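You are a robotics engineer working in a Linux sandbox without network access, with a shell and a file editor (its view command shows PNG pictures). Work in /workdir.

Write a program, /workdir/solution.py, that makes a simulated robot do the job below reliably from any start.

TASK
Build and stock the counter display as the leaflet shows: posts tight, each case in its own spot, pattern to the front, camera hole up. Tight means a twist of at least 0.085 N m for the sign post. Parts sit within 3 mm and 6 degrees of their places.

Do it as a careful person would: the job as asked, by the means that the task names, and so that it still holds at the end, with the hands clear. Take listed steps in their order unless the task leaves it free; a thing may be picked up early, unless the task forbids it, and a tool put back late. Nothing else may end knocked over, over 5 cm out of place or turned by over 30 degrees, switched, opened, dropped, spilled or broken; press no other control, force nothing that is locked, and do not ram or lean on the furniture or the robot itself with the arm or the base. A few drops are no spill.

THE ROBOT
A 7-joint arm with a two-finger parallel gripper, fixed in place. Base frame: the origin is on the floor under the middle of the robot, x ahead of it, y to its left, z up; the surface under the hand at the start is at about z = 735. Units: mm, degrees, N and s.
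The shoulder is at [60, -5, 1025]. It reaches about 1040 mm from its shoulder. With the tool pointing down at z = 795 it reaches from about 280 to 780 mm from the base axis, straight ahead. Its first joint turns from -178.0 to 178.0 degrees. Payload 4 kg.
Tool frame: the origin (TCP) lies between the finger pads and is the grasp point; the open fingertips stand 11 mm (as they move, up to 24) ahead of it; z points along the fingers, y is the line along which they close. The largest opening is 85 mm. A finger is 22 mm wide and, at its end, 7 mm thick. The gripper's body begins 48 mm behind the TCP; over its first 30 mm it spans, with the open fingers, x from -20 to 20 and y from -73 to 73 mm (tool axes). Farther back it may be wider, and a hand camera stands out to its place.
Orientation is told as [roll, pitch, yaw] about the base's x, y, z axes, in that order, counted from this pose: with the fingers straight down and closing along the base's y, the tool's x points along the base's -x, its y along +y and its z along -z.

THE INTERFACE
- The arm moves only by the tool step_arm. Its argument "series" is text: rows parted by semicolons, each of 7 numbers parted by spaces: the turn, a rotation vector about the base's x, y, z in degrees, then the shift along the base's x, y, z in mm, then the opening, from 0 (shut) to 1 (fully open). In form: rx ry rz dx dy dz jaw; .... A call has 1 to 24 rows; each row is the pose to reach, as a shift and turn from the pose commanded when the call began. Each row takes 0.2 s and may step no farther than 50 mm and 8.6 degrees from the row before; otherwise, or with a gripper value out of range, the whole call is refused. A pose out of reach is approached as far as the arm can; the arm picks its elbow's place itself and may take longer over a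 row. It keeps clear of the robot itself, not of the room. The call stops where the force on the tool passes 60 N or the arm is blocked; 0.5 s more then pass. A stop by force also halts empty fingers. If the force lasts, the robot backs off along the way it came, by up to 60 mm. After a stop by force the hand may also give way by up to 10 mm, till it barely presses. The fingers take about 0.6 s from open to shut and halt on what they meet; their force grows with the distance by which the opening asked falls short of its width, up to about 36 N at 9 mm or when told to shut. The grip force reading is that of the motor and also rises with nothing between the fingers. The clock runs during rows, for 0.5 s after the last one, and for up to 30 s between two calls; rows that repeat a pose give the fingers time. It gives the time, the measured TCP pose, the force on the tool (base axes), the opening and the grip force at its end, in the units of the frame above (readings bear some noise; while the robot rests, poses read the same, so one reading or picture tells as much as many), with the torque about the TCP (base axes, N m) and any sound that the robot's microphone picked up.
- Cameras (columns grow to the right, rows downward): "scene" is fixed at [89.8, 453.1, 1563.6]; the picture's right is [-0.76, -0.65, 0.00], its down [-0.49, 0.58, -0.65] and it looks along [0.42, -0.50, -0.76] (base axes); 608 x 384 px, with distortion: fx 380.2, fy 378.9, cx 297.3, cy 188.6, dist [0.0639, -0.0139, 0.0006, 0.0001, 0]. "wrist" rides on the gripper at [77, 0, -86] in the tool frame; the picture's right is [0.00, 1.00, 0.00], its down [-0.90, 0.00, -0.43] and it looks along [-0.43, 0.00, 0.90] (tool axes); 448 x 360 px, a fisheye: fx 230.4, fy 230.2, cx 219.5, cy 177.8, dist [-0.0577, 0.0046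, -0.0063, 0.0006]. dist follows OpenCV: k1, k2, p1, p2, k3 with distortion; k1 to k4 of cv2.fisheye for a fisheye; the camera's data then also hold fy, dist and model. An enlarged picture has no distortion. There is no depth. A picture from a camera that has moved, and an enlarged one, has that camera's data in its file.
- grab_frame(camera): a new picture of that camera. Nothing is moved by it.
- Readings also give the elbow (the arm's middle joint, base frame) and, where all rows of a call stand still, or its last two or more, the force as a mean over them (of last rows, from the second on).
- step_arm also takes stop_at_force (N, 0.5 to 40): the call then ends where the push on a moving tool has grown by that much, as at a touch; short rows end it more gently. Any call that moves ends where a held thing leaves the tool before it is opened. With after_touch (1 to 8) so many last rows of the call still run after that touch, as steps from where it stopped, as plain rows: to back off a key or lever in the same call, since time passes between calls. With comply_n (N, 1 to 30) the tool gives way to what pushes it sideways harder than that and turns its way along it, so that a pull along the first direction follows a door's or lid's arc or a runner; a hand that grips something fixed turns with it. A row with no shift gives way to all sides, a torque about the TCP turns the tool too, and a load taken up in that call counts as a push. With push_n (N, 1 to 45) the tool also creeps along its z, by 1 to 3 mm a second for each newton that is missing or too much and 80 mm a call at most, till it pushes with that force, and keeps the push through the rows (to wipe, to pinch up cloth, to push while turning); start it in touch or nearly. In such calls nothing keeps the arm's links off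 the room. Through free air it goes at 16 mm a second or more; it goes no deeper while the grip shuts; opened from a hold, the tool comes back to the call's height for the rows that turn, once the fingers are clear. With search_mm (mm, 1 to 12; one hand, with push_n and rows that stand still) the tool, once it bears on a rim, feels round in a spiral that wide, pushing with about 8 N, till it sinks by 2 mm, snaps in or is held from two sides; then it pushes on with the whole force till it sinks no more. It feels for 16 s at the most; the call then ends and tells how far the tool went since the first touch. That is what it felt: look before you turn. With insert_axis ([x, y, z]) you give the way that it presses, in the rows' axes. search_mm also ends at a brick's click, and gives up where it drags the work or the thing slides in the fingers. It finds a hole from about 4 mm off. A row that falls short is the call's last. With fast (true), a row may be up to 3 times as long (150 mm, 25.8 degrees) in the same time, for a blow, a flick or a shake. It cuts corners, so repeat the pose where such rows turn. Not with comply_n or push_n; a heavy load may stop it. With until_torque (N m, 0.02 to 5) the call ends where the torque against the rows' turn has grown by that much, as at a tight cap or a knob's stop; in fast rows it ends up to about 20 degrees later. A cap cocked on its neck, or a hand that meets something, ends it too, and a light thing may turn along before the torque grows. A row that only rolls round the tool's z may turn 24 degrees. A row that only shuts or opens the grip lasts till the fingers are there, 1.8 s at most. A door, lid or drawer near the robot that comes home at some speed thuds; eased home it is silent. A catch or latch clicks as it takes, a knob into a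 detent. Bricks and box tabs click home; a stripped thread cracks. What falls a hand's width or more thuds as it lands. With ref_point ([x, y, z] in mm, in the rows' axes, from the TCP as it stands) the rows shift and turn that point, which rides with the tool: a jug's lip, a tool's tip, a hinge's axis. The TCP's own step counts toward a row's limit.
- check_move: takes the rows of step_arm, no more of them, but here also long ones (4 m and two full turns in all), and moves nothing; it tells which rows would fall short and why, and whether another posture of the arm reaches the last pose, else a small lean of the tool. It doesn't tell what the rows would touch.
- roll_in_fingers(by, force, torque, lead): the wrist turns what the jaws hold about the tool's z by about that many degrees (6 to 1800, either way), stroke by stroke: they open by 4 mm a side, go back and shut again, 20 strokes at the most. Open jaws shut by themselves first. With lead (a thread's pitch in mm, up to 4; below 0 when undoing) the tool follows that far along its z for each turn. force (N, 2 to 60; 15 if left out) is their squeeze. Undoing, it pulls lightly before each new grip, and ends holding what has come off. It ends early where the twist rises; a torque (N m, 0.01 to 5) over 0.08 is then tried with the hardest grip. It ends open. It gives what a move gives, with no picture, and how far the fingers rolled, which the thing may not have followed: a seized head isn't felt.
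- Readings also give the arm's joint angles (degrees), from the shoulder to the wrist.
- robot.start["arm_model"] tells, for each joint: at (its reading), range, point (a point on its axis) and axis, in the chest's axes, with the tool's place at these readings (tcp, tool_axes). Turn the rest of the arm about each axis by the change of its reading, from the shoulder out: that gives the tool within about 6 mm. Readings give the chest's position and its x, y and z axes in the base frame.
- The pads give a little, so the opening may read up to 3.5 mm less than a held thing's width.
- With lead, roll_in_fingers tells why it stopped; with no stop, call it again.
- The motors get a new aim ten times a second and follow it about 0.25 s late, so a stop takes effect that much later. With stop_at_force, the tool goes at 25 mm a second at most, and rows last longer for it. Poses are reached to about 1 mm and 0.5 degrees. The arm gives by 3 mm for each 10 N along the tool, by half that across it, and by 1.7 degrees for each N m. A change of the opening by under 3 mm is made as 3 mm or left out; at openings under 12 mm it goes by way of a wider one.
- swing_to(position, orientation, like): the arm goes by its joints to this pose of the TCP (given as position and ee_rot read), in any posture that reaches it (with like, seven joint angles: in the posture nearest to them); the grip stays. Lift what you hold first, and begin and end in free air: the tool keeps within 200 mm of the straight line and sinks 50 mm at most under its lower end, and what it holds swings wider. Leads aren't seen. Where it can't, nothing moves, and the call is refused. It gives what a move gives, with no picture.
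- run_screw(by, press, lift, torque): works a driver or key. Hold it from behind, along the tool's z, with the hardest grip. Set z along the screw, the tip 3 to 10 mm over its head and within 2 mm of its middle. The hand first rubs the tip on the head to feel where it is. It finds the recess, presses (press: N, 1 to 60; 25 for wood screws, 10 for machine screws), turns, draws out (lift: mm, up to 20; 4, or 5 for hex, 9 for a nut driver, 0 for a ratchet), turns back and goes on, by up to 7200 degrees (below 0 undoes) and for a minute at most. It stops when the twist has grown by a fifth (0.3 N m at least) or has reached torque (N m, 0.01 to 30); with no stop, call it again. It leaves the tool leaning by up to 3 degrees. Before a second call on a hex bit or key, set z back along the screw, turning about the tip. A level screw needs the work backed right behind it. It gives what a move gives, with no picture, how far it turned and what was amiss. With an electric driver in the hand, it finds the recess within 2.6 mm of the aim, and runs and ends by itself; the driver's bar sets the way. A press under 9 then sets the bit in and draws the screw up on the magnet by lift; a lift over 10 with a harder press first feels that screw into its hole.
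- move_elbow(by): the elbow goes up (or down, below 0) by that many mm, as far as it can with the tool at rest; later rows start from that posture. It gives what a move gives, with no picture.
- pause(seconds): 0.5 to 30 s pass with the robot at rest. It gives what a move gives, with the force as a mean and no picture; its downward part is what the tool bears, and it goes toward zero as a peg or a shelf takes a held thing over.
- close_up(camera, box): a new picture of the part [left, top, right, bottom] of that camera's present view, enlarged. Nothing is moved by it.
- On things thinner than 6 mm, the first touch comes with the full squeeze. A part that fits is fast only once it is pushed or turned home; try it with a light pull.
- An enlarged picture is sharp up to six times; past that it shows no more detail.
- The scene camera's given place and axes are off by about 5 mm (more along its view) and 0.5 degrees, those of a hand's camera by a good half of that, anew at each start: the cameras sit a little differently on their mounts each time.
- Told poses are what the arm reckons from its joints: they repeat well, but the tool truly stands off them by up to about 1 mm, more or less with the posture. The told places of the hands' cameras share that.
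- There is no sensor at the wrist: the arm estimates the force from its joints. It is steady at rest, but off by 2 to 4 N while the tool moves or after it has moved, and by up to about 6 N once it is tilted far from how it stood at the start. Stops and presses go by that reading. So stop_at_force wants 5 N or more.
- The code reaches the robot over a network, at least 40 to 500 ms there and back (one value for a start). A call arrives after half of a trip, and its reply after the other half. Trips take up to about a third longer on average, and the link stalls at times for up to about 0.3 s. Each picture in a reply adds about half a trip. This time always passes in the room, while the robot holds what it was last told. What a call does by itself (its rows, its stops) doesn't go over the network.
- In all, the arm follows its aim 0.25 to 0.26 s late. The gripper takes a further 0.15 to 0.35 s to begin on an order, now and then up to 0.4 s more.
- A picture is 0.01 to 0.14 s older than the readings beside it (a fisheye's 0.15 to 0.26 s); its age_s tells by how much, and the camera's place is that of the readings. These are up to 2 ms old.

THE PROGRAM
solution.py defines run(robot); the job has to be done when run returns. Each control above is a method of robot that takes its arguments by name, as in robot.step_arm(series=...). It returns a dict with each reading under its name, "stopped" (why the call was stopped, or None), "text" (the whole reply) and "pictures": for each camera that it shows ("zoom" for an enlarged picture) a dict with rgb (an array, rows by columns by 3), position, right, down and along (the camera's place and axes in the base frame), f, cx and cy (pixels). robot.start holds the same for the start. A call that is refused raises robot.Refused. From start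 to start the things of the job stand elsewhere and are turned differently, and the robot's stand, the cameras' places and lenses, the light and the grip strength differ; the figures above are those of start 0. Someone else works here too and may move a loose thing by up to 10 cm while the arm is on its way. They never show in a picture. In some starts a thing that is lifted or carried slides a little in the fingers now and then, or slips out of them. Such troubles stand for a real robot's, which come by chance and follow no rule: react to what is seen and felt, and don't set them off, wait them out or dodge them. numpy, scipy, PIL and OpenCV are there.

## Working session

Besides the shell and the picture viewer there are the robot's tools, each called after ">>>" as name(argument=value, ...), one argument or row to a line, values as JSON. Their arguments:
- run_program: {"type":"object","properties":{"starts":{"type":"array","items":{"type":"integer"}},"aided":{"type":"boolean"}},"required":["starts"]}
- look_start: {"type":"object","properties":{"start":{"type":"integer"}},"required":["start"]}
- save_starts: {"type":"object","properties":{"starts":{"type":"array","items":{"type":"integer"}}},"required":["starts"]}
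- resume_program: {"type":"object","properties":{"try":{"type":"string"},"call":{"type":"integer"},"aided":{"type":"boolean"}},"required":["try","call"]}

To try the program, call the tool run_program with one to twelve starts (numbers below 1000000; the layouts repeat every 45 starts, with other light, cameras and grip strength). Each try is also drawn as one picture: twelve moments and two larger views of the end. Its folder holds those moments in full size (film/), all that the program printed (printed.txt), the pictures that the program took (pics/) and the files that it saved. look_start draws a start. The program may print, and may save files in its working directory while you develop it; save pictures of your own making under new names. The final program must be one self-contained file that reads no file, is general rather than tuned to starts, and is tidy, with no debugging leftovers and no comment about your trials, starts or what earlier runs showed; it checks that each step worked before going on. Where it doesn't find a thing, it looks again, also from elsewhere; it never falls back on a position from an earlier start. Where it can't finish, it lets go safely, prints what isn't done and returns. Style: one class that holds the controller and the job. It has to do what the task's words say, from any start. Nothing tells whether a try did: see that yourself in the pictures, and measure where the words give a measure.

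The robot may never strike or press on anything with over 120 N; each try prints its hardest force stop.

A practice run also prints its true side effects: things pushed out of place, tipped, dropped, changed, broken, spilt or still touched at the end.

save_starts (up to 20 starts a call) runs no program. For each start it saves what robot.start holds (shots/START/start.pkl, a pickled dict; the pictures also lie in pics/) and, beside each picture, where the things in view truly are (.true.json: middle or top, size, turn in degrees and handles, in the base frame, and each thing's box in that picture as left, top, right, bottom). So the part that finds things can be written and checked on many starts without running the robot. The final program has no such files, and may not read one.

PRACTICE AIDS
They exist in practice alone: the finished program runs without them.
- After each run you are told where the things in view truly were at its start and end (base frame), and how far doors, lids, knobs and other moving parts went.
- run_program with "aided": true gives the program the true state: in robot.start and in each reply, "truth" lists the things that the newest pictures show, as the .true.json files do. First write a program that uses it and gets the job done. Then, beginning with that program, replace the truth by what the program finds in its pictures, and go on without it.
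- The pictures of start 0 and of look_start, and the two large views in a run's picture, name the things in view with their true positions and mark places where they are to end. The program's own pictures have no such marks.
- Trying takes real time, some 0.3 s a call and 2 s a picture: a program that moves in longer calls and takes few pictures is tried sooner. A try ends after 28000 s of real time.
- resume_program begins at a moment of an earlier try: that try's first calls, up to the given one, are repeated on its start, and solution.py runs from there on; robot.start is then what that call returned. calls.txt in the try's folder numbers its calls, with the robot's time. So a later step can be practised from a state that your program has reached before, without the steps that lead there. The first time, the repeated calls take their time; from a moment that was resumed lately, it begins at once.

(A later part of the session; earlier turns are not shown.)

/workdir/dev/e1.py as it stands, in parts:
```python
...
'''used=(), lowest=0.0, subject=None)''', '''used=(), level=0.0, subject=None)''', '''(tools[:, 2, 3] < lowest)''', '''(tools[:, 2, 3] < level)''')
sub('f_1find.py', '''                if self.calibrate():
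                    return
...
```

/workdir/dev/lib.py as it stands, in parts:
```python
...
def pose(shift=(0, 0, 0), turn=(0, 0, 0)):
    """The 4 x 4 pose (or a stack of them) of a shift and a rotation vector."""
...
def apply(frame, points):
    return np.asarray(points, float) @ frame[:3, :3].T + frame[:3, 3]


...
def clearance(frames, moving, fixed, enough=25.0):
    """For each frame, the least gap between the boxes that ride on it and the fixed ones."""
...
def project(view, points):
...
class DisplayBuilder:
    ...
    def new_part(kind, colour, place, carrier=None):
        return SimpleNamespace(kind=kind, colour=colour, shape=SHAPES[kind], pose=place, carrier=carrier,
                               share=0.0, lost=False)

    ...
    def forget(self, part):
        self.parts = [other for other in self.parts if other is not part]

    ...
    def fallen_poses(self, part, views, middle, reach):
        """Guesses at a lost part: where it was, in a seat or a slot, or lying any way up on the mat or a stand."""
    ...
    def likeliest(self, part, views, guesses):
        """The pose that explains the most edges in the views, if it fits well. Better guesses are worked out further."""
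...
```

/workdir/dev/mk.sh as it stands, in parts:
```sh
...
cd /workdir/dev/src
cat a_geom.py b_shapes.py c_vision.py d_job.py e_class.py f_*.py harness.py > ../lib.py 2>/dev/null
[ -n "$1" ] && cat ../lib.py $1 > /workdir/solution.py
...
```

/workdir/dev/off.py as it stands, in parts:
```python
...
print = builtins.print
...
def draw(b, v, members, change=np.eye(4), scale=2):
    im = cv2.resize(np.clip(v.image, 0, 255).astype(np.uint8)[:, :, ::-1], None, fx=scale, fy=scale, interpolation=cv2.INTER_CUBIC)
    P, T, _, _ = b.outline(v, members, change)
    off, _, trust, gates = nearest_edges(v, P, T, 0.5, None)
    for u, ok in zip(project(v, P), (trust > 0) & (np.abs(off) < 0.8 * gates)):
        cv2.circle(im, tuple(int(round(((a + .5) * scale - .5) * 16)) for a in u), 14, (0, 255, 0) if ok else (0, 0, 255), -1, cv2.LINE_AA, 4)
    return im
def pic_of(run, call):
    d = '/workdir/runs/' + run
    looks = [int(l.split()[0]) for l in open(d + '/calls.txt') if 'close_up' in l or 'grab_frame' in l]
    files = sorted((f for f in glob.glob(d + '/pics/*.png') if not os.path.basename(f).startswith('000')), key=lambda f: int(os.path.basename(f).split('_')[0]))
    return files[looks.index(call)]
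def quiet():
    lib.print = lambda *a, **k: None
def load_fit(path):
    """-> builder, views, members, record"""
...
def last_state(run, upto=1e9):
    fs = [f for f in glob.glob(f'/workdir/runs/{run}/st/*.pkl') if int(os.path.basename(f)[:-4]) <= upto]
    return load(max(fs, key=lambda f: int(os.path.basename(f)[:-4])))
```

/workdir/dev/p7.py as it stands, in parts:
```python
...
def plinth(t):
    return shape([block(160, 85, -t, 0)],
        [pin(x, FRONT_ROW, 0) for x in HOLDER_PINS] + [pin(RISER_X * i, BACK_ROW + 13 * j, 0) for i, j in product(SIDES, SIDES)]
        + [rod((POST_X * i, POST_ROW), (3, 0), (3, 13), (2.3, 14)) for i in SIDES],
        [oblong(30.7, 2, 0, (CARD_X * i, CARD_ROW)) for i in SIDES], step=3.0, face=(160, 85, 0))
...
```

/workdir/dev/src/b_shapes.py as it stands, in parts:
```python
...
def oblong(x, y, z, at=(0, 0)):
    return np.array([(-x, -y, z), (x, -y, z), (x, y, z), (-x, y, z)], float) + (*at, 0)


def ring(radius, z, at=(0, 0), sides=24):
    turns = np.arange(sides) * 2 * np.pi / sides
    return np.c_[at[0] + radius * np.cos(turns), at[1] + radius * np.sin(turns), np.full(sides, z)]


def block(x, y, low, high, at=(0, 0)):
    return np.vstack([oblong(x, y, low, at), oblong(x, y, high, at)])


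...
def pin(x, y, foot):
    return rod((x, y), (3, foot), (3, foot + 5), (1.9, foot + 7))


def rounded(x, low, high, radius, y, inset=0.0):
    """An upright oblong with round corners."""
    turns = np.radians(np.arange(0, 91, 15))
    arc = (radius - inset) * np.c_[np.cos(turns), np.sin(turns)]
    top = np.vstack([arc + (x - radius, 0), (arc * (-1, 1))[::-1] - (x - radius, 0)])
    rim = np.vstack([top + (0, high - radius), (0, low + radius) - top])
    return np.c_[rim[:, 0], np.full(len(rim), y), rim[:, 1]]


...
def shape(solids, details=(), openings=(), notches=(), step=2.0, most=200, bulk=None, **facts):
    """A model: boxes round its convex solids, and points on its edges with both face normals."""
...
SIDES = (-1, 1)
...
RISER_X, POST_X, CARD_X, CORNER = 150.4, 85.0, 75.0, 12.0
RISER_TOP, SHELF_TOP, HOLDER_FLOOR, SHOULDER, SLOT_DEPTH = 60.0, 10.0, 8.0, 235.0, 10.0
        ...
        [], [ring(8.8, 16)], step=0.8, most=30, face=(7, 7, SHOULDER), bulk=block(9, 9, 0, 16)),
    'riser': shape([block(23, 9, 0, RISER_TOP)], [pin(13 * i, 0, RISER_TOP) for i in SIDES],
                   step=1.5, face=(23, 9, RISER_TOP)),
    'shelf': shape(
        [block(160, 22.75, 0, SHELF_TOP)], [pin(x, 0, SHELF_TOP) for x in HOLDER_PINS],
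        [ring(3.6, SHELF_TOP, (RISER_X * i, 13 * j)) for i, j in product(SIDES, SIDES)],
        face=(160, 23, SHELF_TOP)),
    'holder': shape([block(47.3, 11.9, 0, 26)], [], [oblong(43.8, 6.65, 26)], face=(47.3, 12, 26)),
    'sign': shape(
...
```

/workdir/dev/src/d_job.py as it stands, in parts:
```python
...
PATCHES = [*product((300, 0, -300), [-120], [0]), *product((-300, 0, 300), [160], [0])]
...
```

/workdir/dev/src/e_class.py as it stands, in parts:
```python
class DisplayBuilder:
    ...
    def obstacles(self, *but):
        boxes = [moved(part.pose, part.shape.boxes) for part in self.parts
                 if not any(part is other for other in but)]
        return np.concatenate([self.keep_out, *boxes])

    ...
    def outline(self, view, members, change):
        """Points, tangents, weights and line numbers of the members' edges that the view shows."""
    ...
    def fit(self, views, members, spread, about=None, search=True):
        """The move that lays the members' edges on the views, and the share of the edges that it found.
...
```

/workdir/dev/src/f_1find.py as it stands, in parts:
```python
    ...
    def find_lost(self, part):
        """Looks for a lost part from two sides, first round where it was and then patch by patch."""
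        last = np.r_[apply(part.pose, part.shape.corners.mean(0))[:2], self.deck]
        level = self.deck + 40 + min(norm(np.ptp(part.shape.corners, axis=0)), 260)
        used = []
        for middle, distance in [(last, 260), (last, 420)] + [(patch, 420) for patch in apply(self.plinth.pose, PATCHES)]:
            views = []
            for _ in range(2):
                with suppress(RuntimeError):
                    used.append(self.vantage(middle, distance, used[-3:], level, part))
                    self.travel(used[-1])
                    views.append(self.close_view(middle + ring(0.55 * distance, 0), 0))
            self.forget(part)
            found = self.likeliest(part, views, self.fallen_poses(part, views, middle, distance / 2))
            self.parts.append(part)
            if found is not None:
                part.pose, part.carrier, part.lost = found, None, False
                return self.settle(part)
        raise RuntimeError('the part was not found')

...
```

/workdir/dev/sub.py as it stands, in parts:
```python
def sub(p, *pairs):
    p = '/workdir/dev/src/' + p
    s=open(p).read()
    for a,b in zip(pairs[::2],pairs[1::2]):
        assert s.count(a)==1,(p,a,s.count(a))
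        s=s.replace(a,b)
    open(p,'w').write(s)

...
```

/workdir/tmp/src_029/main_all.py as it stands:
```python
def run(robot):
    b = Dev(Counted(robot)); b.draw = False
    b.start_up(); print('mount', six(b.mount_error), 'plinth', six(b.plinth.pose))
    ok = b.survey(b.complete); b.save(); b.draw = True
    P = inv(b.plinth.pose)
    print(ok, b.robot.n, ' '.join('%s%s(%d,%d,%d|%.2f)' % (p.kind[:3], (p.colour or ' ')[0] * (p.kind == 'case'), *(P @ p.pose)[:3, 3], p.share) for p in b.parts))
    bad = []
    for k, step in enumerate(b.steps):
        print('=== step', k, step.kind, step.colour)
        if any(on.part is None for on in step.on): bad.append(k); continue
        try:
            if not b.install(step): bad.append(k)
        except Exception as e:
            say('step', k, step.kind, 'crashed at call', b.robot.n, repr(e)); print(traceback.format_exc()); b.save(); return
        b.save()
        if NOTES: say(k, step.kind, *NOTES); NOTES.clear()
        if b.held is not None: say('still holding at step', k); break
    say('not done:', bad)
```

```bash
cd /workdir/dev/src; cat f_3act.py f_4job.py
```

```text
    # ------------------------------------------------------------ taking and setting down

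    def candidates(self, step):
        """The known parts that would do for a step."""
        taken = [other.part for other in self.steps if other is not step]
        return [part for part in self.parts if part.kind == step.kind and part.colour == step.colour
                and not any(part is other for other in taken)]

    def choose(self, step):
        """The part that is easiest to take for a step; it is searched for if none is known."""
        if not self.survey(lambda: bool(self.candidates(step))):
            step.part = self.new_part(step.kind, step.colour, self.seat(step))
            step.part.lost = True
            self.parts.append(step.part)
            raise RuntimeError('the part was not found')
        return min(self.candidates(step), key=lambda part: self.best_grip(step, part).cost
                   + 0.01 * norm((part.pose - self.seat(step))[:2, 3]) - 3 * HARD * (part is step.part))

    def close_up_of(self, part):
        return self.close_view(apply(part.pose, part.shape.corners), 16)

    def look_round(self, part):
        """Brings a part's stand and the loose parts near it up to date. Tells whether the part is still known."""
        view = self.wide_view()
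        if part.carrier is not None and not self.measure(part.carrier, [view], STAND_SPREAD):
            raise RuntimeError(f'the {part.carrier.kind} was not seen')
        self.find_loose(view, part.pose[:3, 3], 160)
        return any(part is other for other in self.parts)

    def clear_above(self, tool, least=0.0):
        """The pose raised by at least so much, and farther if the wide open hand needs it."""
        tools = pose(np.outer(np.arange(least, 330, 10), UP)) @ tool
        return tools[np.argmax(clearance(tools, hand_boxes(FULL_OPENING), self.obstacles()) > 8)]

    def fetch(self, step):
        """Takes the part for a step and lifts it clear. A loose part is measured from two sides first."""
        for _ in range(8):
            part = self.choose(step)
            plan, views = self.best_grip(step, part), []
            if plan.cost > 3 * HARD:
                raise RuntimeError('the part cannot be gripped where it lies')
            above = self.clear_above(plan.tool @ pose(-(HANDLING[part.kind].depth + 55) * UP))
            if part.carrier is None:
                sides = np.array([self.clear_above(pose(above[:3, 1] * 60 * side) @ above) for side in SIDES])
                self.travel(sides[np.argmin(sides[:, 2, 3] + 100 * self.posture(sides)[1])])
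                views.append(self.close_up_of(part))
            self.travel(above)
            if not self.look_round(part):
                continue
            step.part = part
            if not self.measure(part, [self.close_up_of(part), *views], SPREADS[part.kind], least=0.68):
                part.lost = True
                raise RuntimeError('the part was not seen from close by')
            self.settle(part)
            expected, plan = plan.tool, self.best_grip(step, part)
            if norm((expected - plan.tool)[:3, 3]) < 30 and norm(turn_of(plan.tool @ inv(expected))) < 20:
                self.take(part, plan)
                if not plan.parks:
                    return
                self.park(plan.end @ inv(plan.hold))
        raise RuntimeError('the part could not be taken')

    def take(self, part, plan):
        rule = HANDLING[part.kind]
        self.misses.append(plan.tool)
        self.set_jaws(plan.width + 13)
        side = max(AXES @ part.pose[:3, :3].T, key=lambda normal: normal @ plan.tool[:3, 1])
        above = pose(unit(UP - side * side[2]) * (rule.depth + 6)) @ plan.tool
        self.move(raised(above, max(8.0, (self.tool - above)[2, 3] - 30)))
        self.trim(above)
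        if self.sink(plan.tool, 3.0, 8) > 1.5:
            raise RuntimeError('the fingers met something')
        self.set_jaws(plan.width - rule.squeeze)
        if not plan.width - 4.5 < self.reading['grip_width'] < plan.width + plan.slack:
            raise RuntimeError('the fingers did not close on the part')
        self.held, self.width, part.carrier = part, max(plan.width, self.reading['grip_width']), None
        self.source, self.misses = part.pose, []
        miss = inv(self.tool) @ part.pose @ plan.hold
        self.grip = pose(miss[:3, 3] * (1, 0, 1), turn_of(miss) * (0, 1, 0)) @ inv(plan.hold)
        self.move(raised(self.tool, 30), 3.0)

    def park(self, place):
        """Sets the held part down away from its seat."""
        tool = place @ inv(self.grip)
        self.travel(raised(tool, 35))
        self.trim(raised(tool, 22))
        self.sink(raised(tool, -1), 1.5, 5)
        self.let_go()
        self.withdraw()

    def find_grip(self, views):
        """Finds how the part sits in the fingers. The farther it seems to have slid, the better it has to fit."""
        part, rule = self.held, HANDLING[self.held.kind]
        known, pads = part.pose, self.tool @ pose((fingertip(self.width) - rule.depth / 2) * UP)
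        tries = [(0, 0, (1, 0.3, 3, rule.wobble, 0.1, rule.wobble))]
        tries += [(*slide, (2, 0.3, 3.5, max(rule.wobble, 1), 1.7, rule.wobble)) for slide in SLIDES if slide[0] < rule.depth]
        best, best_share, bar = known, 0.0, 0.0
        for number, (drop, swing, spread) in enumerate(tries):
            part.pose = raised(pads @ pose(turn=(0, swing, 0)) @ inv(pads) @ known, -drop)
            change, share = self.fit(views, [part], spread, pads)
            slid = inv(pads) @ change @ part.pose @ inv(known) @ pads
            merit = share - 0.06 * (number > 0) - 0.005 * (norm(slid[:3, 3]) + norm(turn_of(slid)))
            if merit > bar:
                best, best_share, bar = change @ part.pose, share, merit
            if bar > 0.72:
                break
        if best_share < 0.5:
            raise RuntimeError('the part was not seen in the hand')
        part.pose, self.grip = best, inv(self.tool) @ best

    def look_at_hand(self, step, earlier=()):
        """Measures how the part sits in the fingers and, in the same pictures, the display. Gives the close-ups.

        Earlier close-ups have the part in the same place before another background, and so tell the two apart.
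        """
        part, rule = self.held, HANDLING[self.held.kind]
        part.pose = self.tool @ self.grip
        corners = apply(part.pose, part.shape.corners)
        views = [self.close_view(np.vstack([corners, apply(self.seat(step), ring(35, 0))]))]
        if rule.dip or rule.aside:
            feet = corners[part.shape.corners[:, 2] < 1]
            views.append(self.close_view(feet[np.argsort(apply(inv(self.tool), feet)[:, 0])[-2:]]))
        for view in earlier:
            carried = self.tool @ inv(view.tool)
            view.tool, view.camera, view.hand = self.tool, carried @ view.camera, moved(carried, view.hand)
        self.find_grip([*views, *earlier])
        self.look_at_display([self.wide_view(), views[0]])
        for on in step.on:
            if on.kind != 'post':
                self.measure(on.part, views, (0.5, 0.5, 0.01, 0.01, 0.01, 0.5), search=False)
        return views

    def look_at_display(self, views):
        self.shift(self.plinth, levelled(self.plinth.pose, self.deck) @ inv(self.plinth.pose))
        if not self.measure(self.plinth, views, STAND_SPREAD):
            raise RuntimeError('the plinth was not seen')

    def look_at_posts(self, posts):
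        """Measures the tip of the post under the camera, which is far nearer to the hand than the plinth is."""
        tips = [apply(post.pose, ring(8, SHOULDER + 10)) for post in posts]
        view = self.close_view(max(tips, key=lambda tip: apply(inv(self.tool), tip)[0, 0]))
        change, share = self.fit([view], posts, (1.5, 1.5, 0.3, 0.01, 0.01, 0.01))
        for post in posts if share >= GOOD_FIT else ():
            self.shift(post, change)

    def astray(self, place):
        """How far any corner of the held part is from where it would be at a place."""
        return np.abs(apply(self.held.pose - place, self.held.shape.corners)).max()

    def line_up(self, step):
        """Brings the held part to a little above its seat and measures it. Gives the placing and the close-ups."""
        rule, views = HANDLING[step.kind], []
        for _ in range(4):
            placing = self.best_placing(step, self.held, inv(self.grip), self.width)[1]
            waiting = pose((0, -rule.aside, 16)) @ placing.enter
            self.travel(self.seat(step) @ waiting @ inv(self.grip))
            views = self.look_at_hand(step)
            if self.astray(self.seat(step) @ waiting) < 7:
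                if rule.aside:
                    self.look_at_posts([on.part for on in step.on])
                return placing, views
        raise RuntimeError('the part would not line up')

    def set_down(self, step):
        """Lowers the held part into its seat, a little to one side or another if it catches, and lets go."""
        for nudge in NUDGES:
            placing, views = self.line_up(step)
            enter, end = pose((*nudge, 2.5)) @ placing.enter, pose((*nudge, 0)) @ placing.end
            self.move(raised(self.seat(step) @ enter @ inv(self.grip), 1.5))
            self.look_at_hand(step, views)
            if self.astray(self.seat(step) @ enter) > 7:
                continue
            self.trim(self.seat(step) @ enter @ inv(self.grip))
            left = self.sink(self.seat(step) @ end @ inv(self.grip), 1.2, 6)
            if left < min(0.6 * (placing.enter - placing.end)[2, 3], HANDLING[step.kind].play):
                break
            self.move(raised(self.seat(step) @ enter @ inv(self.grip), 2), 2.0)
        else:
            raise RuntimeError('the part did not go in')
        self.let_go()
        step.part.pose, step.part.lost, step.turned = self.seat(step), True, 0.0
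        step.part.carrier = self.plinth
        if step.kind != 'post':
            self.withdraw()
            self.inspect(step)

    def screw(self, step):
        """Lines the hand up with a post that stands on its stud, and turns the post until it is tight."""
        step.part.lost = True
        middle = apply(step.part.pose, (SHOULDER - HANDLING['post'].depth + 4 + fingertip(14)) * UP)
        tool = tool_pose((*middle, 0, 0, self.here()[5]))
        if norm(self.tool[:3, 3] - middle) > 8:
            self.travel(raised(tool, 70))
            self.set_jaws(30)
        self.trim(tool)
        for _ in range(6):
            stop = self.command('roll_in_fingers', by=720, force=60, torque=TIGHT, lead=PITCH)
            step.turned += abs(self.reading['fingers rolled'])
            if stop and 'torque asked' not in stop:
                break
            if stop and (step.turned > 1000 or abs(self.reading['fingers rolled']) < 15):
                self.opening = self.reading['grip_width']
                self.withdraw()
                return self.inspect(step)
        raise RuntimeError('the post did not get tight')

    def let_go(self):
        self.held.pose = self.tool @ self.grip
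        self.held = None
        self.set_jaws(self.width + LET_GO)

    def withdraw(self):
        """Rises until the hand is free, and opens it wide."""
        self.move(raised(self.tool, 22), 3.0)
        self.move(self.clear_above(self.tool, 25))
        self.set_jaws(FULL_OPENING)

    def sits(self, step):
        """Whether the foot of a step's part is in its seat, whichever way round it fits."""
        part, seat = step.part, self.seat(step)
        feet = part.shape.corners[part.shape.corners[:, 2] < 1]
        for turn in HANDLING[step.kind].turns:
            turned = part.pose @ pose(turn=turn * UP)
            off = apply(inv(seat) @ turned, feet) - feet
            if np.abs(off[:, :2]).max() < 3.8 and off[:, 2].max() < (6.0 if step.kind == 'post' else 3.5):
                part.pose, part.carrier = seat if step.kind == 'post' else turned, self.plinth
                return True
        return False

    def inspect(self, step):
        """Looks whether a step's part sits in its seat."""
        part = step.part
        self.look_at_display([self.wide_view()])
        seated = (1, 1, 0.4, SPREADS[part.kind][3] if part.kind in ('case', 'card') else 0.05, 0.05, 0.7)
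        seen = self.measure(part, [self.close_up_of(part)], seated, np.multiply(SPREADS[part.kind], 1.5), least=0.68)
        part.lost = not (seen and self.sits(step))
        if part.lost:
            raise RuntimeError('the part does not sit right')

    def straighten(self, step):
        """A case tips forward in its holder. Rocking it back sets its foot to the front wall, and it stays upright."""
        case, seat = step.part, self.seat(step)
        if apply(inv(self.plinth.pose @ step.seat) @ case.pose, case.shape.face[2] / 2 * UP)[1] > -2.2:
            return
        opening, height = 36.0, case.shape.face[2] - 10
        tools = np.array([[seat @ pose((0, face - 11, height + fingertip(opening)), yaw * UP) @ DOWN
                           for yaw in (90, 270)] for face in (-23, 8)])
        costs = sum(self.difficulty(pair, opening, case) for pair in tools)
        costs += 0.01 * np.abs(self.posture(tools[0])[0][:, 6] - self.reading['joint angles'][6])
        free, pushed = tools[:, costs.argmin()]
        self.set_jaws(opening)
        self.travel(raised(free, 25))
        self.trim(free)
        self.move(pushed, 2.5)
        self.move(free, 2.0)
        case.pose = seat @ pose((0, -0.8, 0), (1, 0, 0))
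        self.withdraw()
        self.inspect(step)
    # ------------------------------------------------------------ the whole job

    def install(self, step):
        """Does one step of the leaflet, or what is left of it."""
        if step.part is None or step.part.carrier is not self.plinth:
            if self.held is None:
                self.fetch(step)
            self.set_down(step)
        if step.kind == 'post':
            self.screw(step)
        if step.kind == 'case':
            self.straighten(step)
        step.done = True

    def recover(self, trouble):
        """Gets the hand free after something has gone wrong, and finds the stand that may have been moved."""
        if self.held is None:
            self.set_jaws(self.reading['grip_width'] + LET_GO)
            self.withdraw()
        else:
            self.move(raised(self.tool, 15), 3.0)
        for stand in (self.plinth, self.tray, self.rack):
            if stand is not None and (stand.kind in trouble or stand is self.plinth and 'tight' in trouble):
                self.find_again(stand)

    def attempt(self, step, action):
        """Runs an action for a step, at the cost of one of the step's tries if it goes wrong."""
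        try:
            action(step)
        except RuntimeError as trouble:
            print(f'{step.kind}: {trouble}')
            step.tries -= 1
            with suppress(RuntimeError):
                self.recover(str(trouble))

    def track_down(self, step):
        """Finds a step's lost part. If it is not in its seat, it may have upset others as it fell."""
        step.done = False
        step.tries -= 2
        self.find_lost(step.part)
        step.tries += 2
        self.upset |= not self.sits(step)

    def check(self, step):
        top = apply(step.part.pose, step.part.shape.face[2] * UP)
        self.travel(self.vantage(top, 200, subject=step.part))
        self.inspect(step)
        if step.kind == 'case':
            self.straighten(step)

    def review(self):
        """Looks again at each part on the display, but for those that are vouched for by a part which they carry."""
        self.upset, self.reviewed = False, True
        for step in reversed(self.steps):
            if step.done and not any(on is step for other in self.steps if other.done for on in other.on):
                self.attempt(step, self.check)

    def put_back(self):
        """Lets go of a part that cannot be fitted, where it was taken from."""
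        with suppress(RuntimeError):
            self.park(self.source)
        if self.held is not None:
            with suppress(RuntimeError):
                self.sink(raised(self.tool, -400), 20.0, 6)
                self.let_go()
                self.withdraw()

    def work(self):
        """Does the steps in their order. Lost parts are tracked down first, and the display is reviewed last."""
        while True:
            open_steps = [step for step in self.steps if step.tries > 0]
            lost = [step for step in open_steps if step.part is not None and step.part.lost]
            ready = [step for step in open_steps if not step.done and all(on.done for on in step.on)]
            if self.held is not None and not (ready and ready[0].part is self.held):
                self.put_back()
                if self.held is not None:
                    return
            elif lost:
                self.attempt(lost[0], self.track_down)
            elif ready and not self.upset:
                self.attempt(ready[0], self.install)
                self.reviewed = False
            elif self.upset or not self.reviewed:
                self.review()
            else:
                return
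```

```bash
cd /workdir/dev/src; cat harness.py main_all.py main_drop.py; cat ../t24.py ../off.py ../lg.sh
```

```text
# ================================================================ development harness
import os, pickle, time, json, traceback
np.set_printoptions(precision=2, suppress=True, linewidth=200)


class Counted:
    def __init__(self, robot, n=0):
        self._r, self.n, self.start, self.Refused = robot, n, robot.start, robot.Refused
        self.truth = robot.start.get('truth')

    def __getattr__(self, name):
        def call(**k):
            self.n += 1
            try: r = getattr(self._r, name)(**k)
            except self.Refused as e:
                self.n -= 1; print('   refused', name, e, {a: b for a, b in k.items() if a != 'series'}); raise
            with open('moves.txt', 'a') as f: say(self.n, name, r.get('clock'), r.get('position'), r.get('ee_rot'), r.get('contact_force'), r.get('grip_width'), r.get('joint angles'), (k.get('series') or '').split(';')[-1], len((k.get('series') or '').split(';')), file=f)
            if name == 'roll_in_fingers': print('   [%d] rolled' % self.n, r.get('fingers rolled'), r.get('grip_force'))
            if r.get('truth'): self.truth = r['truth']
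            if r.get('stopped'): print('   [%d] %s stopped: %s' % (self.n, name, r['stopped']), r.get('position'), r.get('contact_force'))
            if 'left the' in (r.get('stopped') or ''): NOTES.append('[%d] LEFT' % self.n)
            if 'sound' in r.get('text', ''): print('   [%d]' % self.n, [l for l in r['text'].split('\n') if 'sound' in l])
            return r
        return call


def six(T):
    return np.r_[T[:3, 3], turn_of(T)]


def overlay(self, view, members, change, name):
    im = cv2.resize(np.clip(view.image, 0, 255).astype(np.uint8)[:, :, ::-1], None, fx=2, fy=2, interpolation=cv2.INTER_CUBIC)
    P, T, _, _ = self.outline(view, members, change)
    if len(P) > 3:
        off, _, trust, gates = nearest_edges(view, P, T, 0.5, None)
        for u, ok in zip(project(view, P), (trust > 0) & (np.abs(off) < 0.8 * gates)):
            cv2.circle(im, tuple(int(round(((a + .5) * 2 - .5) * 16)) for a in u), 14, (0, 255, 0) if ok else (0, 0, 255), -1, cv2.LINE_AA, 4)
    os.makedirs('ov', exist_ok=True)
    cv2.imwrite('ov/' + name + '.jpg', im)


class Dev(DisplayBuilder):
    draw = True
    nfit = 0

    def fit(self, views, members, spread, about=None, search=True):
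        f = members[0].pose if about is None else about
        change, share = super().fit(views, members, spread, about, search)
        if about is not None and spread[0] > 1 and (members[0] is self.held or spread[0] > 1.5): return change, share
        self.nfit += 1
        n = getattr(self.robot, 'n', 0)
        print('   [%d] fit#%d %s%s %.2f d=%s -> %s' % (n, self.nfit, members[0].kind, '+' * (len(members) > 1), share, six(inv(f) @ change @ f), six(change @ members[0].pose)))
        if self.draw:
            os.makedirs('fits', exist_ok=True)
            index = lambda q: next((i for i, p in enumerate(self.parts) if p is q), None)
            strip = lambda p: dict(kind=p.kind, colour=p.colour, pose=p.pose.copy())
            pickle.dump(dict(parts=[strip(p) for p in self.parts if not any(p is m for m in members)], members=[strip(m) for m in members], keep_out=self.keep_out, spread=spread, frame=f, search=search, change=change, share=share, held=members[0] is self.held,
                             views=[{a: b for a, b in v.__dict__.items() if a not in ('image', 'maps')} for v in views]), open('fits/%03d_%d_%s.pkl' % (n, self.nfit, members[0].kind), 'wb'))
            for k, v in enumerate(views): overlay(self, v, members, change, '%03d_%d_%s%d' % (n, self.nfit, members[0].kind, k))
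        return change, share

    def as_view(self, picture):
        v = super().as_view(picture); v.call = getattr(self.robot, 'n', 0)
        return v

    def look_at_hand(self, step, earlier=()):
        before = self.grip
        views = super().look_at_hand(step, earlier)
        d = six(self.grip @ inv(before)); d[:3] = (inv(before) @ np.r_[0, 0, 0, 1] - inv(self.grip) @ np.r_[0, 0, 0, 1])[:3]
        if norm(d[:3]) > 3 or norm(d[3:]) > 3: note(self, 'slid %s' % d.round(1))
        return views

    def take(self, part, plan):
        print('  take', part.kind, part.colour, 'hold', coordinates(plan.hold, 0), 'cost %.1f' % plan.cost, 'parks' * plan.parks, 'tool', coordinates(plan.tool, 0), 'j', self.posture(plan.tool))
        if plan.parks or plan.cost > 80: note(self, 'cost %d' % plan.cost + ' parks' * plan.parks)
        super().take(part, plan)
        print('  taken width', self.reading['grip_width'], 'force', self.reading['contact_force'], self.reading['joint angles'])

    def line_up(self, step):
        p, views = super().line_up(step)
        print('  lined up', step.kind, 'end', six(p.end), 'grip', coordinates(inv(self.grip), 0), self.reading['joint angles'])
        return p, views

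    def inspect(self, step):
        try: super().inspect(step)
        finally: print('  inspected', step.kind, six(inv(self.seat(step)) @ step.part.pose), 'on plinth', six(inv(self.plinth.pose) @ step.part.pose))

    def sink(self, goal, pace, force):
        left = super().sink(goal, pace, force)
        if left > 3 + 5.5 * (self.held is not None and self.held.kind == 'post'): note(self, 'caught %.0f' % left)
        print('  sank, left %.1f' % left, 'F', self.reading['contact_force'])
        return left

    def let_go(self):
        print('  let go at', six(inv(self.plinth.pose) @ self.tool @ self.grip), 'F', self.reading['contact_force'])
        super().let_go()

    drops = {}
    sends = 0

    def send(self, shifts, turns, **options):
        self.sends = self.sends + 1 if self.held is not None else 0
        k = next((k for k, s in enumerate(self.steps) if s.part is self.held), None) if self.held is not None else None
        if k in self.drops and self.sends == self.drops[k][0]:
            cut = max(1, int(len(shifts) * self.drops.pop(k)[1]))
            wide = min(85, self.width + 14) / 85
            rows = [(*turn, *shift, self.opening / 85 if i < cut - 2 else wide) for i, (shift, turn) in enumerate(zip(shifts[:cut + 1], turns[:cut + 1]))]
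            rows += [rows[-1]] * 3
            self.robot.step_arm(series=';'.join(' '.join(f'{v:.3f}' for v in row) for row in rows[:24]))
            note(self, 'DROP')
            return super().send(np.zeros((4, 3)), np.zeros((4, 3)))
        return super().send(shifts, turns, **options)

    def find_lost(self, part):
        self.save()
        super().find_lost(part)
        note(self, 'found %s up %s' % ((inv(self.plinth.pose) @ part.pose)[:3, 3].round(), part.pose[2, :3].round(2)))

    def attempt(self, step, action):
        k = next(k for k, s in enumerate(self.steps) if s is step)
        print('=== step', k, step.kind, step.colour, action.__name__)
        super().attempt(step, action)
        if action.__name__ == 'install': self.save()
        if NOTES: say(k, step.kind, *NOTES); NOTES.clear()

    def save(self):
        d = {k: v for k, v in self.__dict__.items() if k != 'robot'}
        d['reading'] = {k: v for k, v in d['reading'].items() if k != 'pictures'}
        os.makedirs('st', exist_ok=True)
        pickle.dump(d, open('st/%d.pkl' % self.robot.n, 'wb'))
        print('== saved at call', self.robot.n, 'clock', self.reading['clock'], 'real %.0f' % (time.time() - T0), flush=True)

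    @classmethod
    def restore(cls, robot, path):
        self = cls.__new__(cls)
        self.__dict__.update(pickle.load(open(path, 'rb')))
        self.robot = robot
        for p in self.parts: p.shape = SHAPES[p.kind]
        for p in self.parts: p.lost = getattr(p, 'lost', False)
        return self


NOTES = []


def note(b, text):
    NOTES.append('[%d] %s' % (b.robot.n, text)); print('  NOTE', text)


T0 = time.time()
import builtins
say = builtins.print


def print(*a, **k):
    with open('log.txt', 'a') as f: say(*a, file=f)
    if len(a) == 1 and isinstance(a[0], str) and a[0].split(':')[0] in HANDLING: NOTES.append(a[0][:70])
def run(robot):
    b = Dev(Counted(robot)); b.draw = False; b.drops = dict(globals().get('DROPS', {}))
    b.steps = b.steps[:globals().get('LAST', 99)]
    b.start_up(); print('mount', six(b.mount_error), 'plinth', six(b.plinth.pose))
    ok = b.survey(b.complete); b.save(); b.draw = True
    P = inv(b.plinth.pose)
    print(ok, b.robot.n, ' '.join('%s%s(%d,%d,%d|%.2f)' % (p.kind[:3], (p.colour or ' ')[0] * (p.kind == 'case'), *(P @ p.pose)[:3, 3], p.share) for p in b.parts))
    try: b.work()
    except Exception as e:
        say('crashed at call', b.robot.n, repr(e)); print(traceback.format_exc()); b.save(); return
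    b.save()
    say('not done:', [k for k, s in enumerate(b.steps) if not s.done], 'calls', b.robot.n)
def run(robot):
    b = Dev(Counted(robot)); b.draw = False
    b.steps = b.steps[:LAST]
    b.start_up(); print('mount', six(b.mount_error), 'plinth', six(b.plinth.pose))
    ok = b.survey(b.complete); b.save(); b.draw = True
    rng = np.random.default_rng(int(abs(b.plinth.pose[0, 3]) * 1000))
    b.drops = {int(rng.choice(ks)): (int(rng.integers(2, 4)), rng.uniform(0.3, 0.9)) for ks in GROUPS}
    say(b.drops)
    try: b.work()
    except Exception as e:
        say('crashed at call', b.robot.n, repr(e)); print(traceback.format_exc()); b.save(); return
    b.save()
    say('not done:', [k for k, s in enumerate(b.steps) if not s.done], 'calls', b.robot.n)


LAST = 8
GROUPS = [(2, 3), (4,), (5, 6, 7)]
from off import *
import time
quiet()
ims=[]
for a in sys.argv[1:]:
    run,call=a.split(':'); call=int(call)
    b=last_state(run,call); b.misses=[]; part=next(p for p in b.parts if p.lost); step=next(s for s in b.steps if s.part is part)
    f=sorted(glob.glob(f'/workdir/runs/{run}/fits/%03d_*_{part.kind}.pkl'%call))[0]
    _,views,_,d=load_fit(f)
    last=np.r_[apply(part.pose, part.shape.corners.mean(0))[:2], b.deck]
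    t=time.time(); b.forget(part); G=b.fallen_poses(part,views,last,130); t1=time.time()
    found=b.likeliest(part,views,G); b.parts.append(part); t2=time.time()
    if found is None: print(a,'not found'); continue
    part.pose,part.carrier,part.lost=found,None,False; b.settle(part)
    sh=b.fit(views,[part],(.1,)*6,search=False)[1]
    p=b.best_grip(step,part)
    print(a,part.kind,len(G),'%.2f'%sh,(inv(b.plinth.pose)@found)[:3,3].round(),found[2,:3].round(2),'| cost %.0f'%p.cost,*(('parks',(p.end@inv(p.hold))[2,:3].round()) if p.parks else ()),'w',p.width,'hold',p.hold[:3,3].round(),p.hold[:3,2].round(2),'tool',coordinates(p.tool,0)[3:].round(),'t %.0f %.0f %.0f'%(t1-t,t2-t1,time.time()-t2))
    c=project(views[-1],apply(found,part.shape.corners.mean(0))); im=draw(b,views[-1],[part]); 
    r=440 if part.kind in('shelf','post') else 200
    ims.append(cv2.resize(cv2.getRectSubPix(im,(2*r,2*r),tuple(map(float,c*2))),(360,360),interpolation=cv2.INTER_AREA))
while len(ims)%4: ims.append(0*ims[0])
cv2.imwrite('/workdir/tmp/m.png',np.vstack([np.hstack(ims[i:i+4]) for i in range(0,len(ims),4)]))
import sys, json, glob, pickle, os
sys.path.insert(0, '/workdir/dev')
import lib
from lib import *
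import builtins
print = builtins.print
lib.print = builtins.print
class NoRobot:
    n = 0
def load(path):
    b = Dev.restore(NoRobot(), path); b.draw = False
    return b
def pic(path):
    d = json.load(open(path.replace('.png', '.json')))
    d['rgb'] = cv2.imread(path)[:, :, ::-1]
    return d
def view_of(b, path, width=85.0, wide=None):
    d = pic(path)
    v = b.as_view(d)
    if wide: tool = b.as_view(pic(wide)).told @ inv(b.mount)
    else: tool = v.told @ inv(b.mount)
    v.tool = tool
    v.hand = moved(tool, hand_boxes(width))
    return v
def draw(b, v, members, change=np.eye(4), scale=2):
    im = cv2.resize(np.clip(v.image, 0, 255).astype(np.uint8)[:, :, ::-1], None, fx=scale, fy=scale, interpolation=cv2.INTER_CUBIC)
    P, T, _, _ = b.outline(v, members, change)
    off, _, trust, gates = nearest_edges(v, P, T, 0.5, None)
    for u, ok in zip(project(v, P), (trust > 0) & (np.abs(off) < 0.8 * gates)):
        cv2.circle(im, tuple(int(round(((a + .5) * scale - .5) * 16)) for a in u), 14, (0, 255, 0) if ok else (0, 0, 255), -1, cv2.LINE_AA, 4)
    return im
def pic_of(run, call):
    d = '/workdir/runs/' + run
    looks = [int(l.split()[0]) for l in open(d + '/calls.txt') if 'close_up' in l or 'grab_frame' in l]
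    files = sorted((f for f in glob.glob(d + '/pics/*.png') if not os.path.basename(f).startswith('000')), key=lambda f: int(os.path.basename(f).split('_')[0]))
    return files[looks.index(call)]
def quiet():
    lib.print = lambda *a, **k: None
def load_fit(path):
    """-> builder, views, members, record"""
    d = pickle.load(open(path, 'rb')); run = path.split('/')[-3]
    b = DisplayBuilder.__new__(DisplayBuilder); b.keep_out = d['keep_out']
    members = [b.new_part(p['kind'], p['colour'], p['pose']) for p in d['members']]
    b.parts = [b.new_part(p['kind'], p['colour'], p['pose']) for p in d['parts']] + members
    views = []
    for v in d['views']:
        v = SimpleNamespace(**v, maps={})
        v.image = cv2.GaussianBlur(np.asarray(cv2.imread(pic_of(run, v.call))[:, :, ::-1], np.float32), (0, 0), 0.7); views.append(v)
    return b, views, members, d
def last_state(run, upto=1e9):
    fs = [f for f in glob.glob(f'/workdir/runs/{run}/st/*.pkl') if int(os.path.basename(f)[:-4]) <= upto]
    return load(max(fs, key=lambda f: int(os.path.basename(f)[:-4])))
#!/bin/sh
# usage: lg.sh run [grep -v pattern]
sed 's/np.float64//; s/; the commanded pose.*got//; s/the force on the tool changed by as much as was asked/FORCE/; s/  */ /g; s/ j (array.*//' /workdir/runs/$1/log.txt | cut -c1-190 | grep -v "^ File\|^ [a-z~^]*[.(=]\|^ *~\|^Traceback\|saved at\|^$" | grep -v "${2:-XXXX}"
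```

```bash
cd /workdir/dev; python t24.py 030_start6:199 030_start10:310 030_start12:257 030_start10:409; ls ../runs | tail -20
```

```text
030_start6:199 riser 194 0.86 [ 228. -145.    4.] [0.94 0.01 0.35] | cost 13 w 18 hold [17.  0. 65.] [-0.71  0.   -0.71] tool [-17.  17.  44.] t 3 14 0
030_start10:310 riser 194 0.91 [153.  41.   8.] [-0. -0.  1.] | cost 2 w 46 hold [ 0. -0. 62.] [ 0. -0. -1.] tool [ -0.   0. 134.] t 3 12 0
030_start12:257 riser 194 0.82 [ 191. -137.   -0.] [-0.35 -0.94 -0.01] | cost 225 parks [0. 0. 1.] w 46.0 hold [ -4. -14.  25.] [-0.    0.71 -0.7 ] tool [-43. -11. 124.] t 3 14 2
030_start10:409 not found
026_start3
026_start4
027_start2
027_start3
028_start1
028_start2
028_start3
028_start4
029_start11
029_start15
029_start2
029_start5
029_start6
029_start7
029_start8
029_start9
030_start1
030_start10
030_start12
030_start6
```

View /workdir/tmp/m.png

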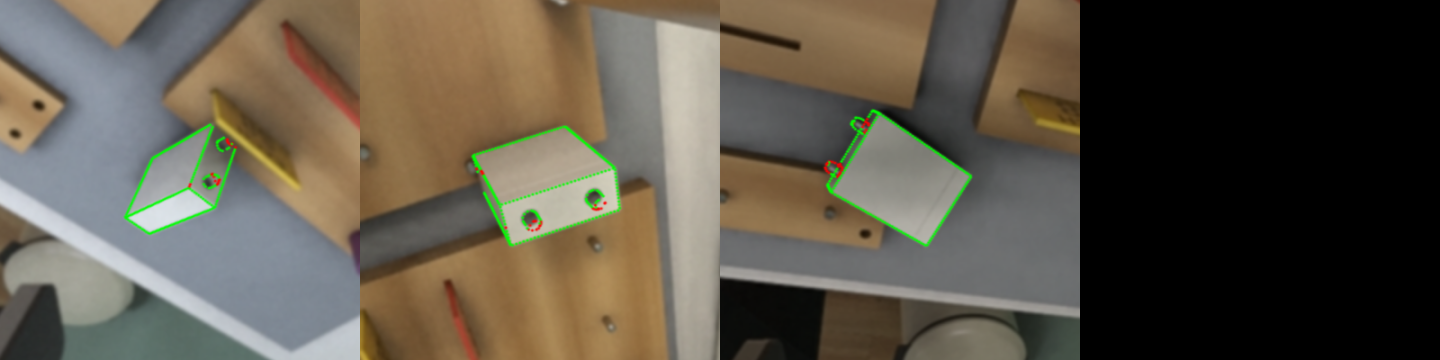

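```bash
cd /workdir/dev; cat > t25.py <<'E'
from off import *
quiet()
ims=[]
for a in sys.argv[1:]:
    run,call=a.split(':'); call=int(call)
    b=last_state(run,call); part=next(p for p in b.parts if p.lost)
    fs=sorted(glob.glob(f'/workdir/runs/{run}/fits/%03d_*_{part.kind}.pkl'%call), key=lambda f:int(f.split('_')[-2]))
    _,views,m,d=load_fit(fs[-1])
    for v in views:
        c=project(v,apply(d['change']@m[0].pose,part.shape.corners.mean(0)))
        r=60 if part.kind=='riser' else 220
        im=cv2.imread(pic_of(run,v.call))
        ims.append(cv2.resize(cv2.getRectSubPix(im,(2*r,2*r),tuple(map(float,c))),(400,400),interpolation=cv2.INTER_CUBIC))
while len(ims)%4: ims.append(0*ims[0])
cv2.imwrite('/workdir/tmp/m.png',np.vstack([np.hstack(ims[i:i+4]) for i in range(0,len(ims),4)]))
E
python t25.py 030_start6:199 030_start10:310 030_start12:257 030_start10:409
```

```text
(no output)
```

View /workdir/tmp/m.png

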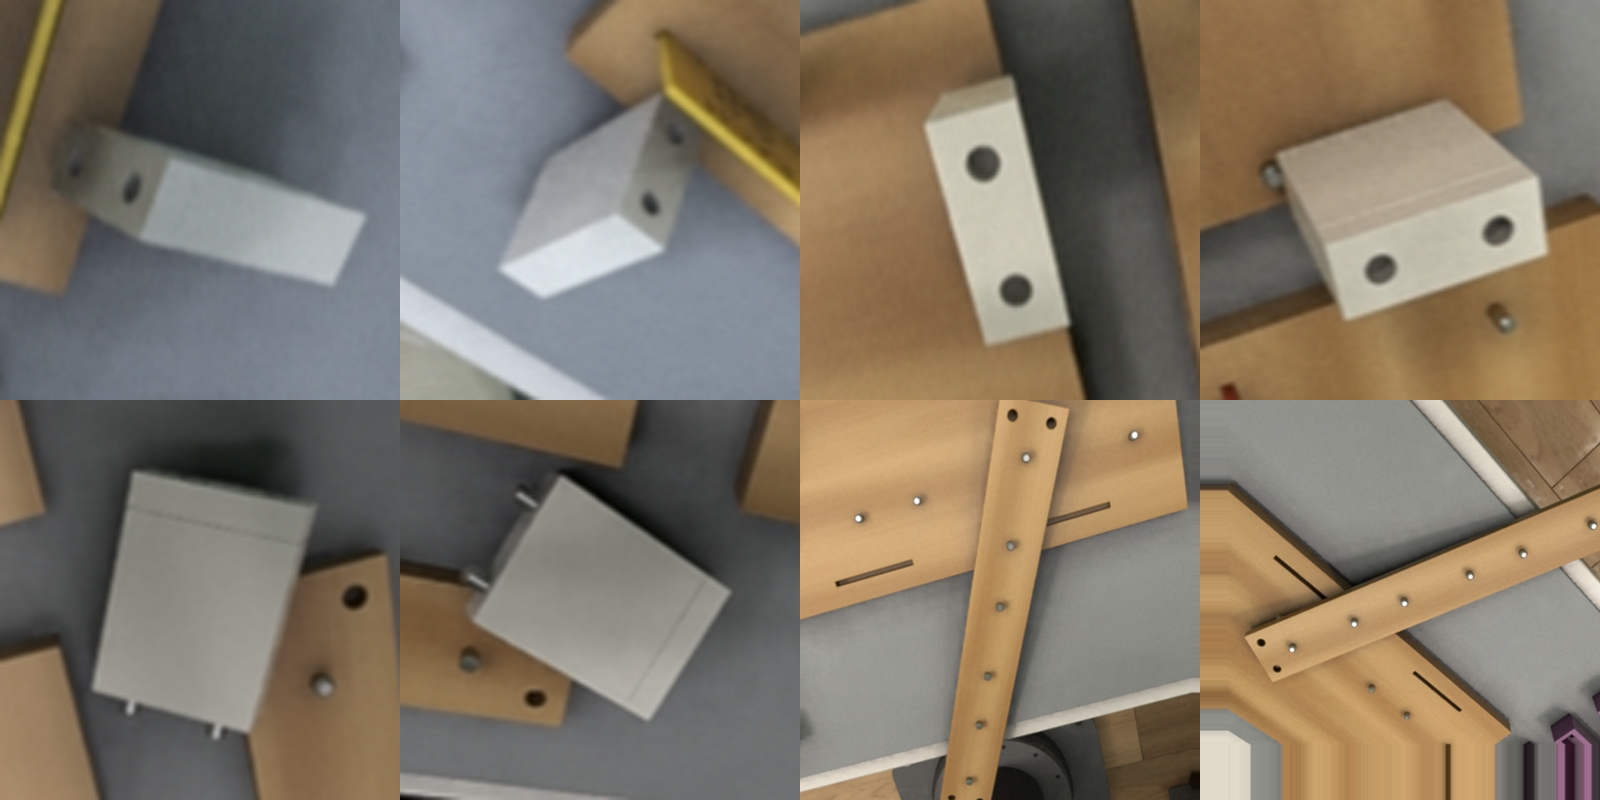

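```bash
cd /workdir/dev; cat sub.py; python - <<'E'
from sub import *
sub('b_shapes.py',
"""    'riser': shape([block(23, 9, 0, RISER_TOP)], [pin(13 * i, 0, RISER_TOP) for i in SIDES],
                   step=1.5, face=(23, 9, RISER_TOP)),""",
"""    'riser': shape([block(23, 9, 0, RISER_TOP)], [pin(13 * i, 0, RISER_TOP) for i in SIDES],
                   [socket(13 * i, 0) for i in SIDES], step=1.5, face=(23, 9, RISER_TOP)),""",
"""        [ring(3.6, SHELF_TOP, (RISER_X * i, 13 * j)) for i, j in product(SIDES, SIDES)],
        face=(160, 23, SHELF_TOP)),
    'holder': shape([block(47.3, 11.9, 0, 26)], [], [oblong(43.8, 6.65, 26)], face=(47.3, 12, 26)),""",
"""        [rim for i, j in product(SIDES, SIDES)
         for rim in (ring(3.6, SHELF_TOP, (RISER_X * i, 13 * j)), socket(RISER_X * i, 13 * j))],
        face=(160, 23, SHELF_TOP)),
    'holder': shape([block(47.3, 11.9, 0, 26)], [], [oblong(43.8, 6.65, 26), socket(-28, 0), socket(28, 0)],
                    face=(47.3, 12, 26)),""",
"""def rounded(x,""", """def socket(x, y):
    \"\"\"The rim of a hole for a pin in the underside of a part.\"\"\"
    return ring(3.6, 0, (x, y))[::-1]


def rounded(x,""")
sub('f_1find.py',
"""        level = self.deck + 40 + min(norm(np.ptp(part.shape.corners, axis=0)), 260)
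        used = []
        for middle, distance in [(last, 260), (last, 420)] + [(patch, 420) for patch in apply(self.plinth.pose, PATCHES)]:
""",
"""        size = norm(np.ptp(part.shape.corners, axis=0))
        level, used = self.deck + 40 + min(size, 260), []
        looks = [(last, 240 + size / 2), (last, 440)] + [(patch, 420) for patch in apply(self.plinth.pose, PATCHES)]
        for middle, distance in looks:
""")
E
./mk.sh main_drop.py; python t24.py 030_start6:199 030_start10:310 030_start12:257; for r in 030_start1 030_start6 030_start10 030_start12; do echo $r; grep -c . ../runs/$r/log.txt; grep "found\|DROP" ../runs/$r/log.txt | head -12; done
```

```text
def sub(p, *pairs):
    p = '/workdir/dev/src/' + p
    s=open(p).read()
    for a,b in zip(pairs[::2],pairs[1::2]):
        assert s.count(a)==1,(p,a,s.count(a))
        s=s.replace(a,b)
    open(p,'w').write(s)

def cut(p, start, end, new):
    p='/workdir/dev/src/'+p; s=open(p).read(); i=s.index(start); j=s.index(end,i) if end else len(s)
    open(p,'w').write(s[:i]+new+s[j:])
030_start6:199 riser 194 0.92 [230. -89.  25.] [-0.94  0.01 -0.35] | cost 223 parks [-1.  0. -0.] w 18.0 hold [-30.  -0.  22.] [ 0.94 -0.    0.35] tool [  -0.   -0. -136.] t 3 16 5
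030_start10:310 riser 194 0.91 [153.  41.   8.] [-0. -0.  1.] | cost 2 w 46 hold [ 0. -0. 62.] [ 0. -0. -1.] tool [ -0.   0. 134.] t 3 15 0
030_start12:257 riser 194 0.79 [ 191. -137.   -0.] [-0.36 -0.93 -0.  ] | cost 227 parks [0. 0. 1.] w 46.0 hold [ -7. -14.  24.] [ 0.    0.71 -0.7 ] tool [-37. -20. 128.] t 3 18 3
030_start1
251
  NOTE DROP
  NOTE found [ -33. -123.   -1.] up [ 0.31  0.95 -0.01]
030_start6
318
  NOTE DROP
  NOTE found [230. -88.  25.] up [ 0.94 -0.01 -0.35]
  NOTE DROP
  NOTE found [  -1. -153.   -8.] up [ 0. -0. -1.]
030_start10
374
  NOTE DROP
  NOTE found [ 281. -133.   43.] up [ 0.01  0.01 -1.  ]
  NOTE found [153.  41.  68.] up [-0. -0. -1.]
  NOTE DROP
  NOTE found [   3. -134.    3.] up [-0.12  0.05 -0.99]
030_start12
282
  NOTE DROP
  NOTE found [ 259. -129.   43.] up [-0.   -0.01 -1.  ]
  NOTE found [ 258. -172.   -8.] up [-0.01  1.   -0.01]
  NOTE found [ 191. -137.   -0.] up [ 0.36  0.93 -0.01]
```

```bash
cd /workdir/dev; cat > t26.py <<'E'
from off import *
quiet()
run,call=sys.argv[1].split(':'); call=int(call)
b=last_state(run,call); b.misses=[]; part=next(p for p in b.parts if p.lost)
f=sorted(glob.glob(f'/workdir/runs/{run}/fits/%03d_*_{part.kind}.pkl'%call))[0]
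_,views,_,d=load_fit(f)
last=np.r_[apply(part.pose, part.shape.corners.mean(0))[:2], b.deck]
b.forget(part); G=b.fallen_poses(part,views,last,130)
found=b.likeliest(part,views,G)
mid=pose(part.shape.corners.mean(0)); c=pose((0,0,part.shape.face[2]/2))
ims=[]
for flip in ((0,0,0),(180,0,0)):
    o=b.new_part(part.kind,part.colour,found@c@pose(turn=flip)@inv(c))
    for k in range(2):
        ch,sh=b.fit(views,[o],(1,1,1,1,1,1),about=o.pose@mid); o.pose=ch@o.pose
    L=sum(b.outline(v,[o],np.eye(4))[2].sum() for v in views)
    print(flip,sh,L,(sh-.5)*L,(inv(b.plinth.pose)@o.pose)[:3,3], clearance(o.pose[None], part.shape.boxes, b.obstacles()[1:]))
    for v in views:
        cc=project(v,apply(o.pose,part.shape.corners.mean(0))); im=draw(b,v,[o],scale=3)
        ims.append(cv2.getRectSubPix(im,(380,380),tuple(map(float,cc*3))))
cv2.imwrite('/workdir/tmp/m.png',np.hstack(ims))
E
python t26.py 030_start10:310
```

```text
(0, 0, 0) 0.9088053139984428 47.89999999999999 19.581774540525405 [153.04  40.79   7.76] [7.72]
(180, 0, 0) 0.9815944746408751 42.8 20.612243514629455 [153.08  40.87  67.68] [7.66]
```

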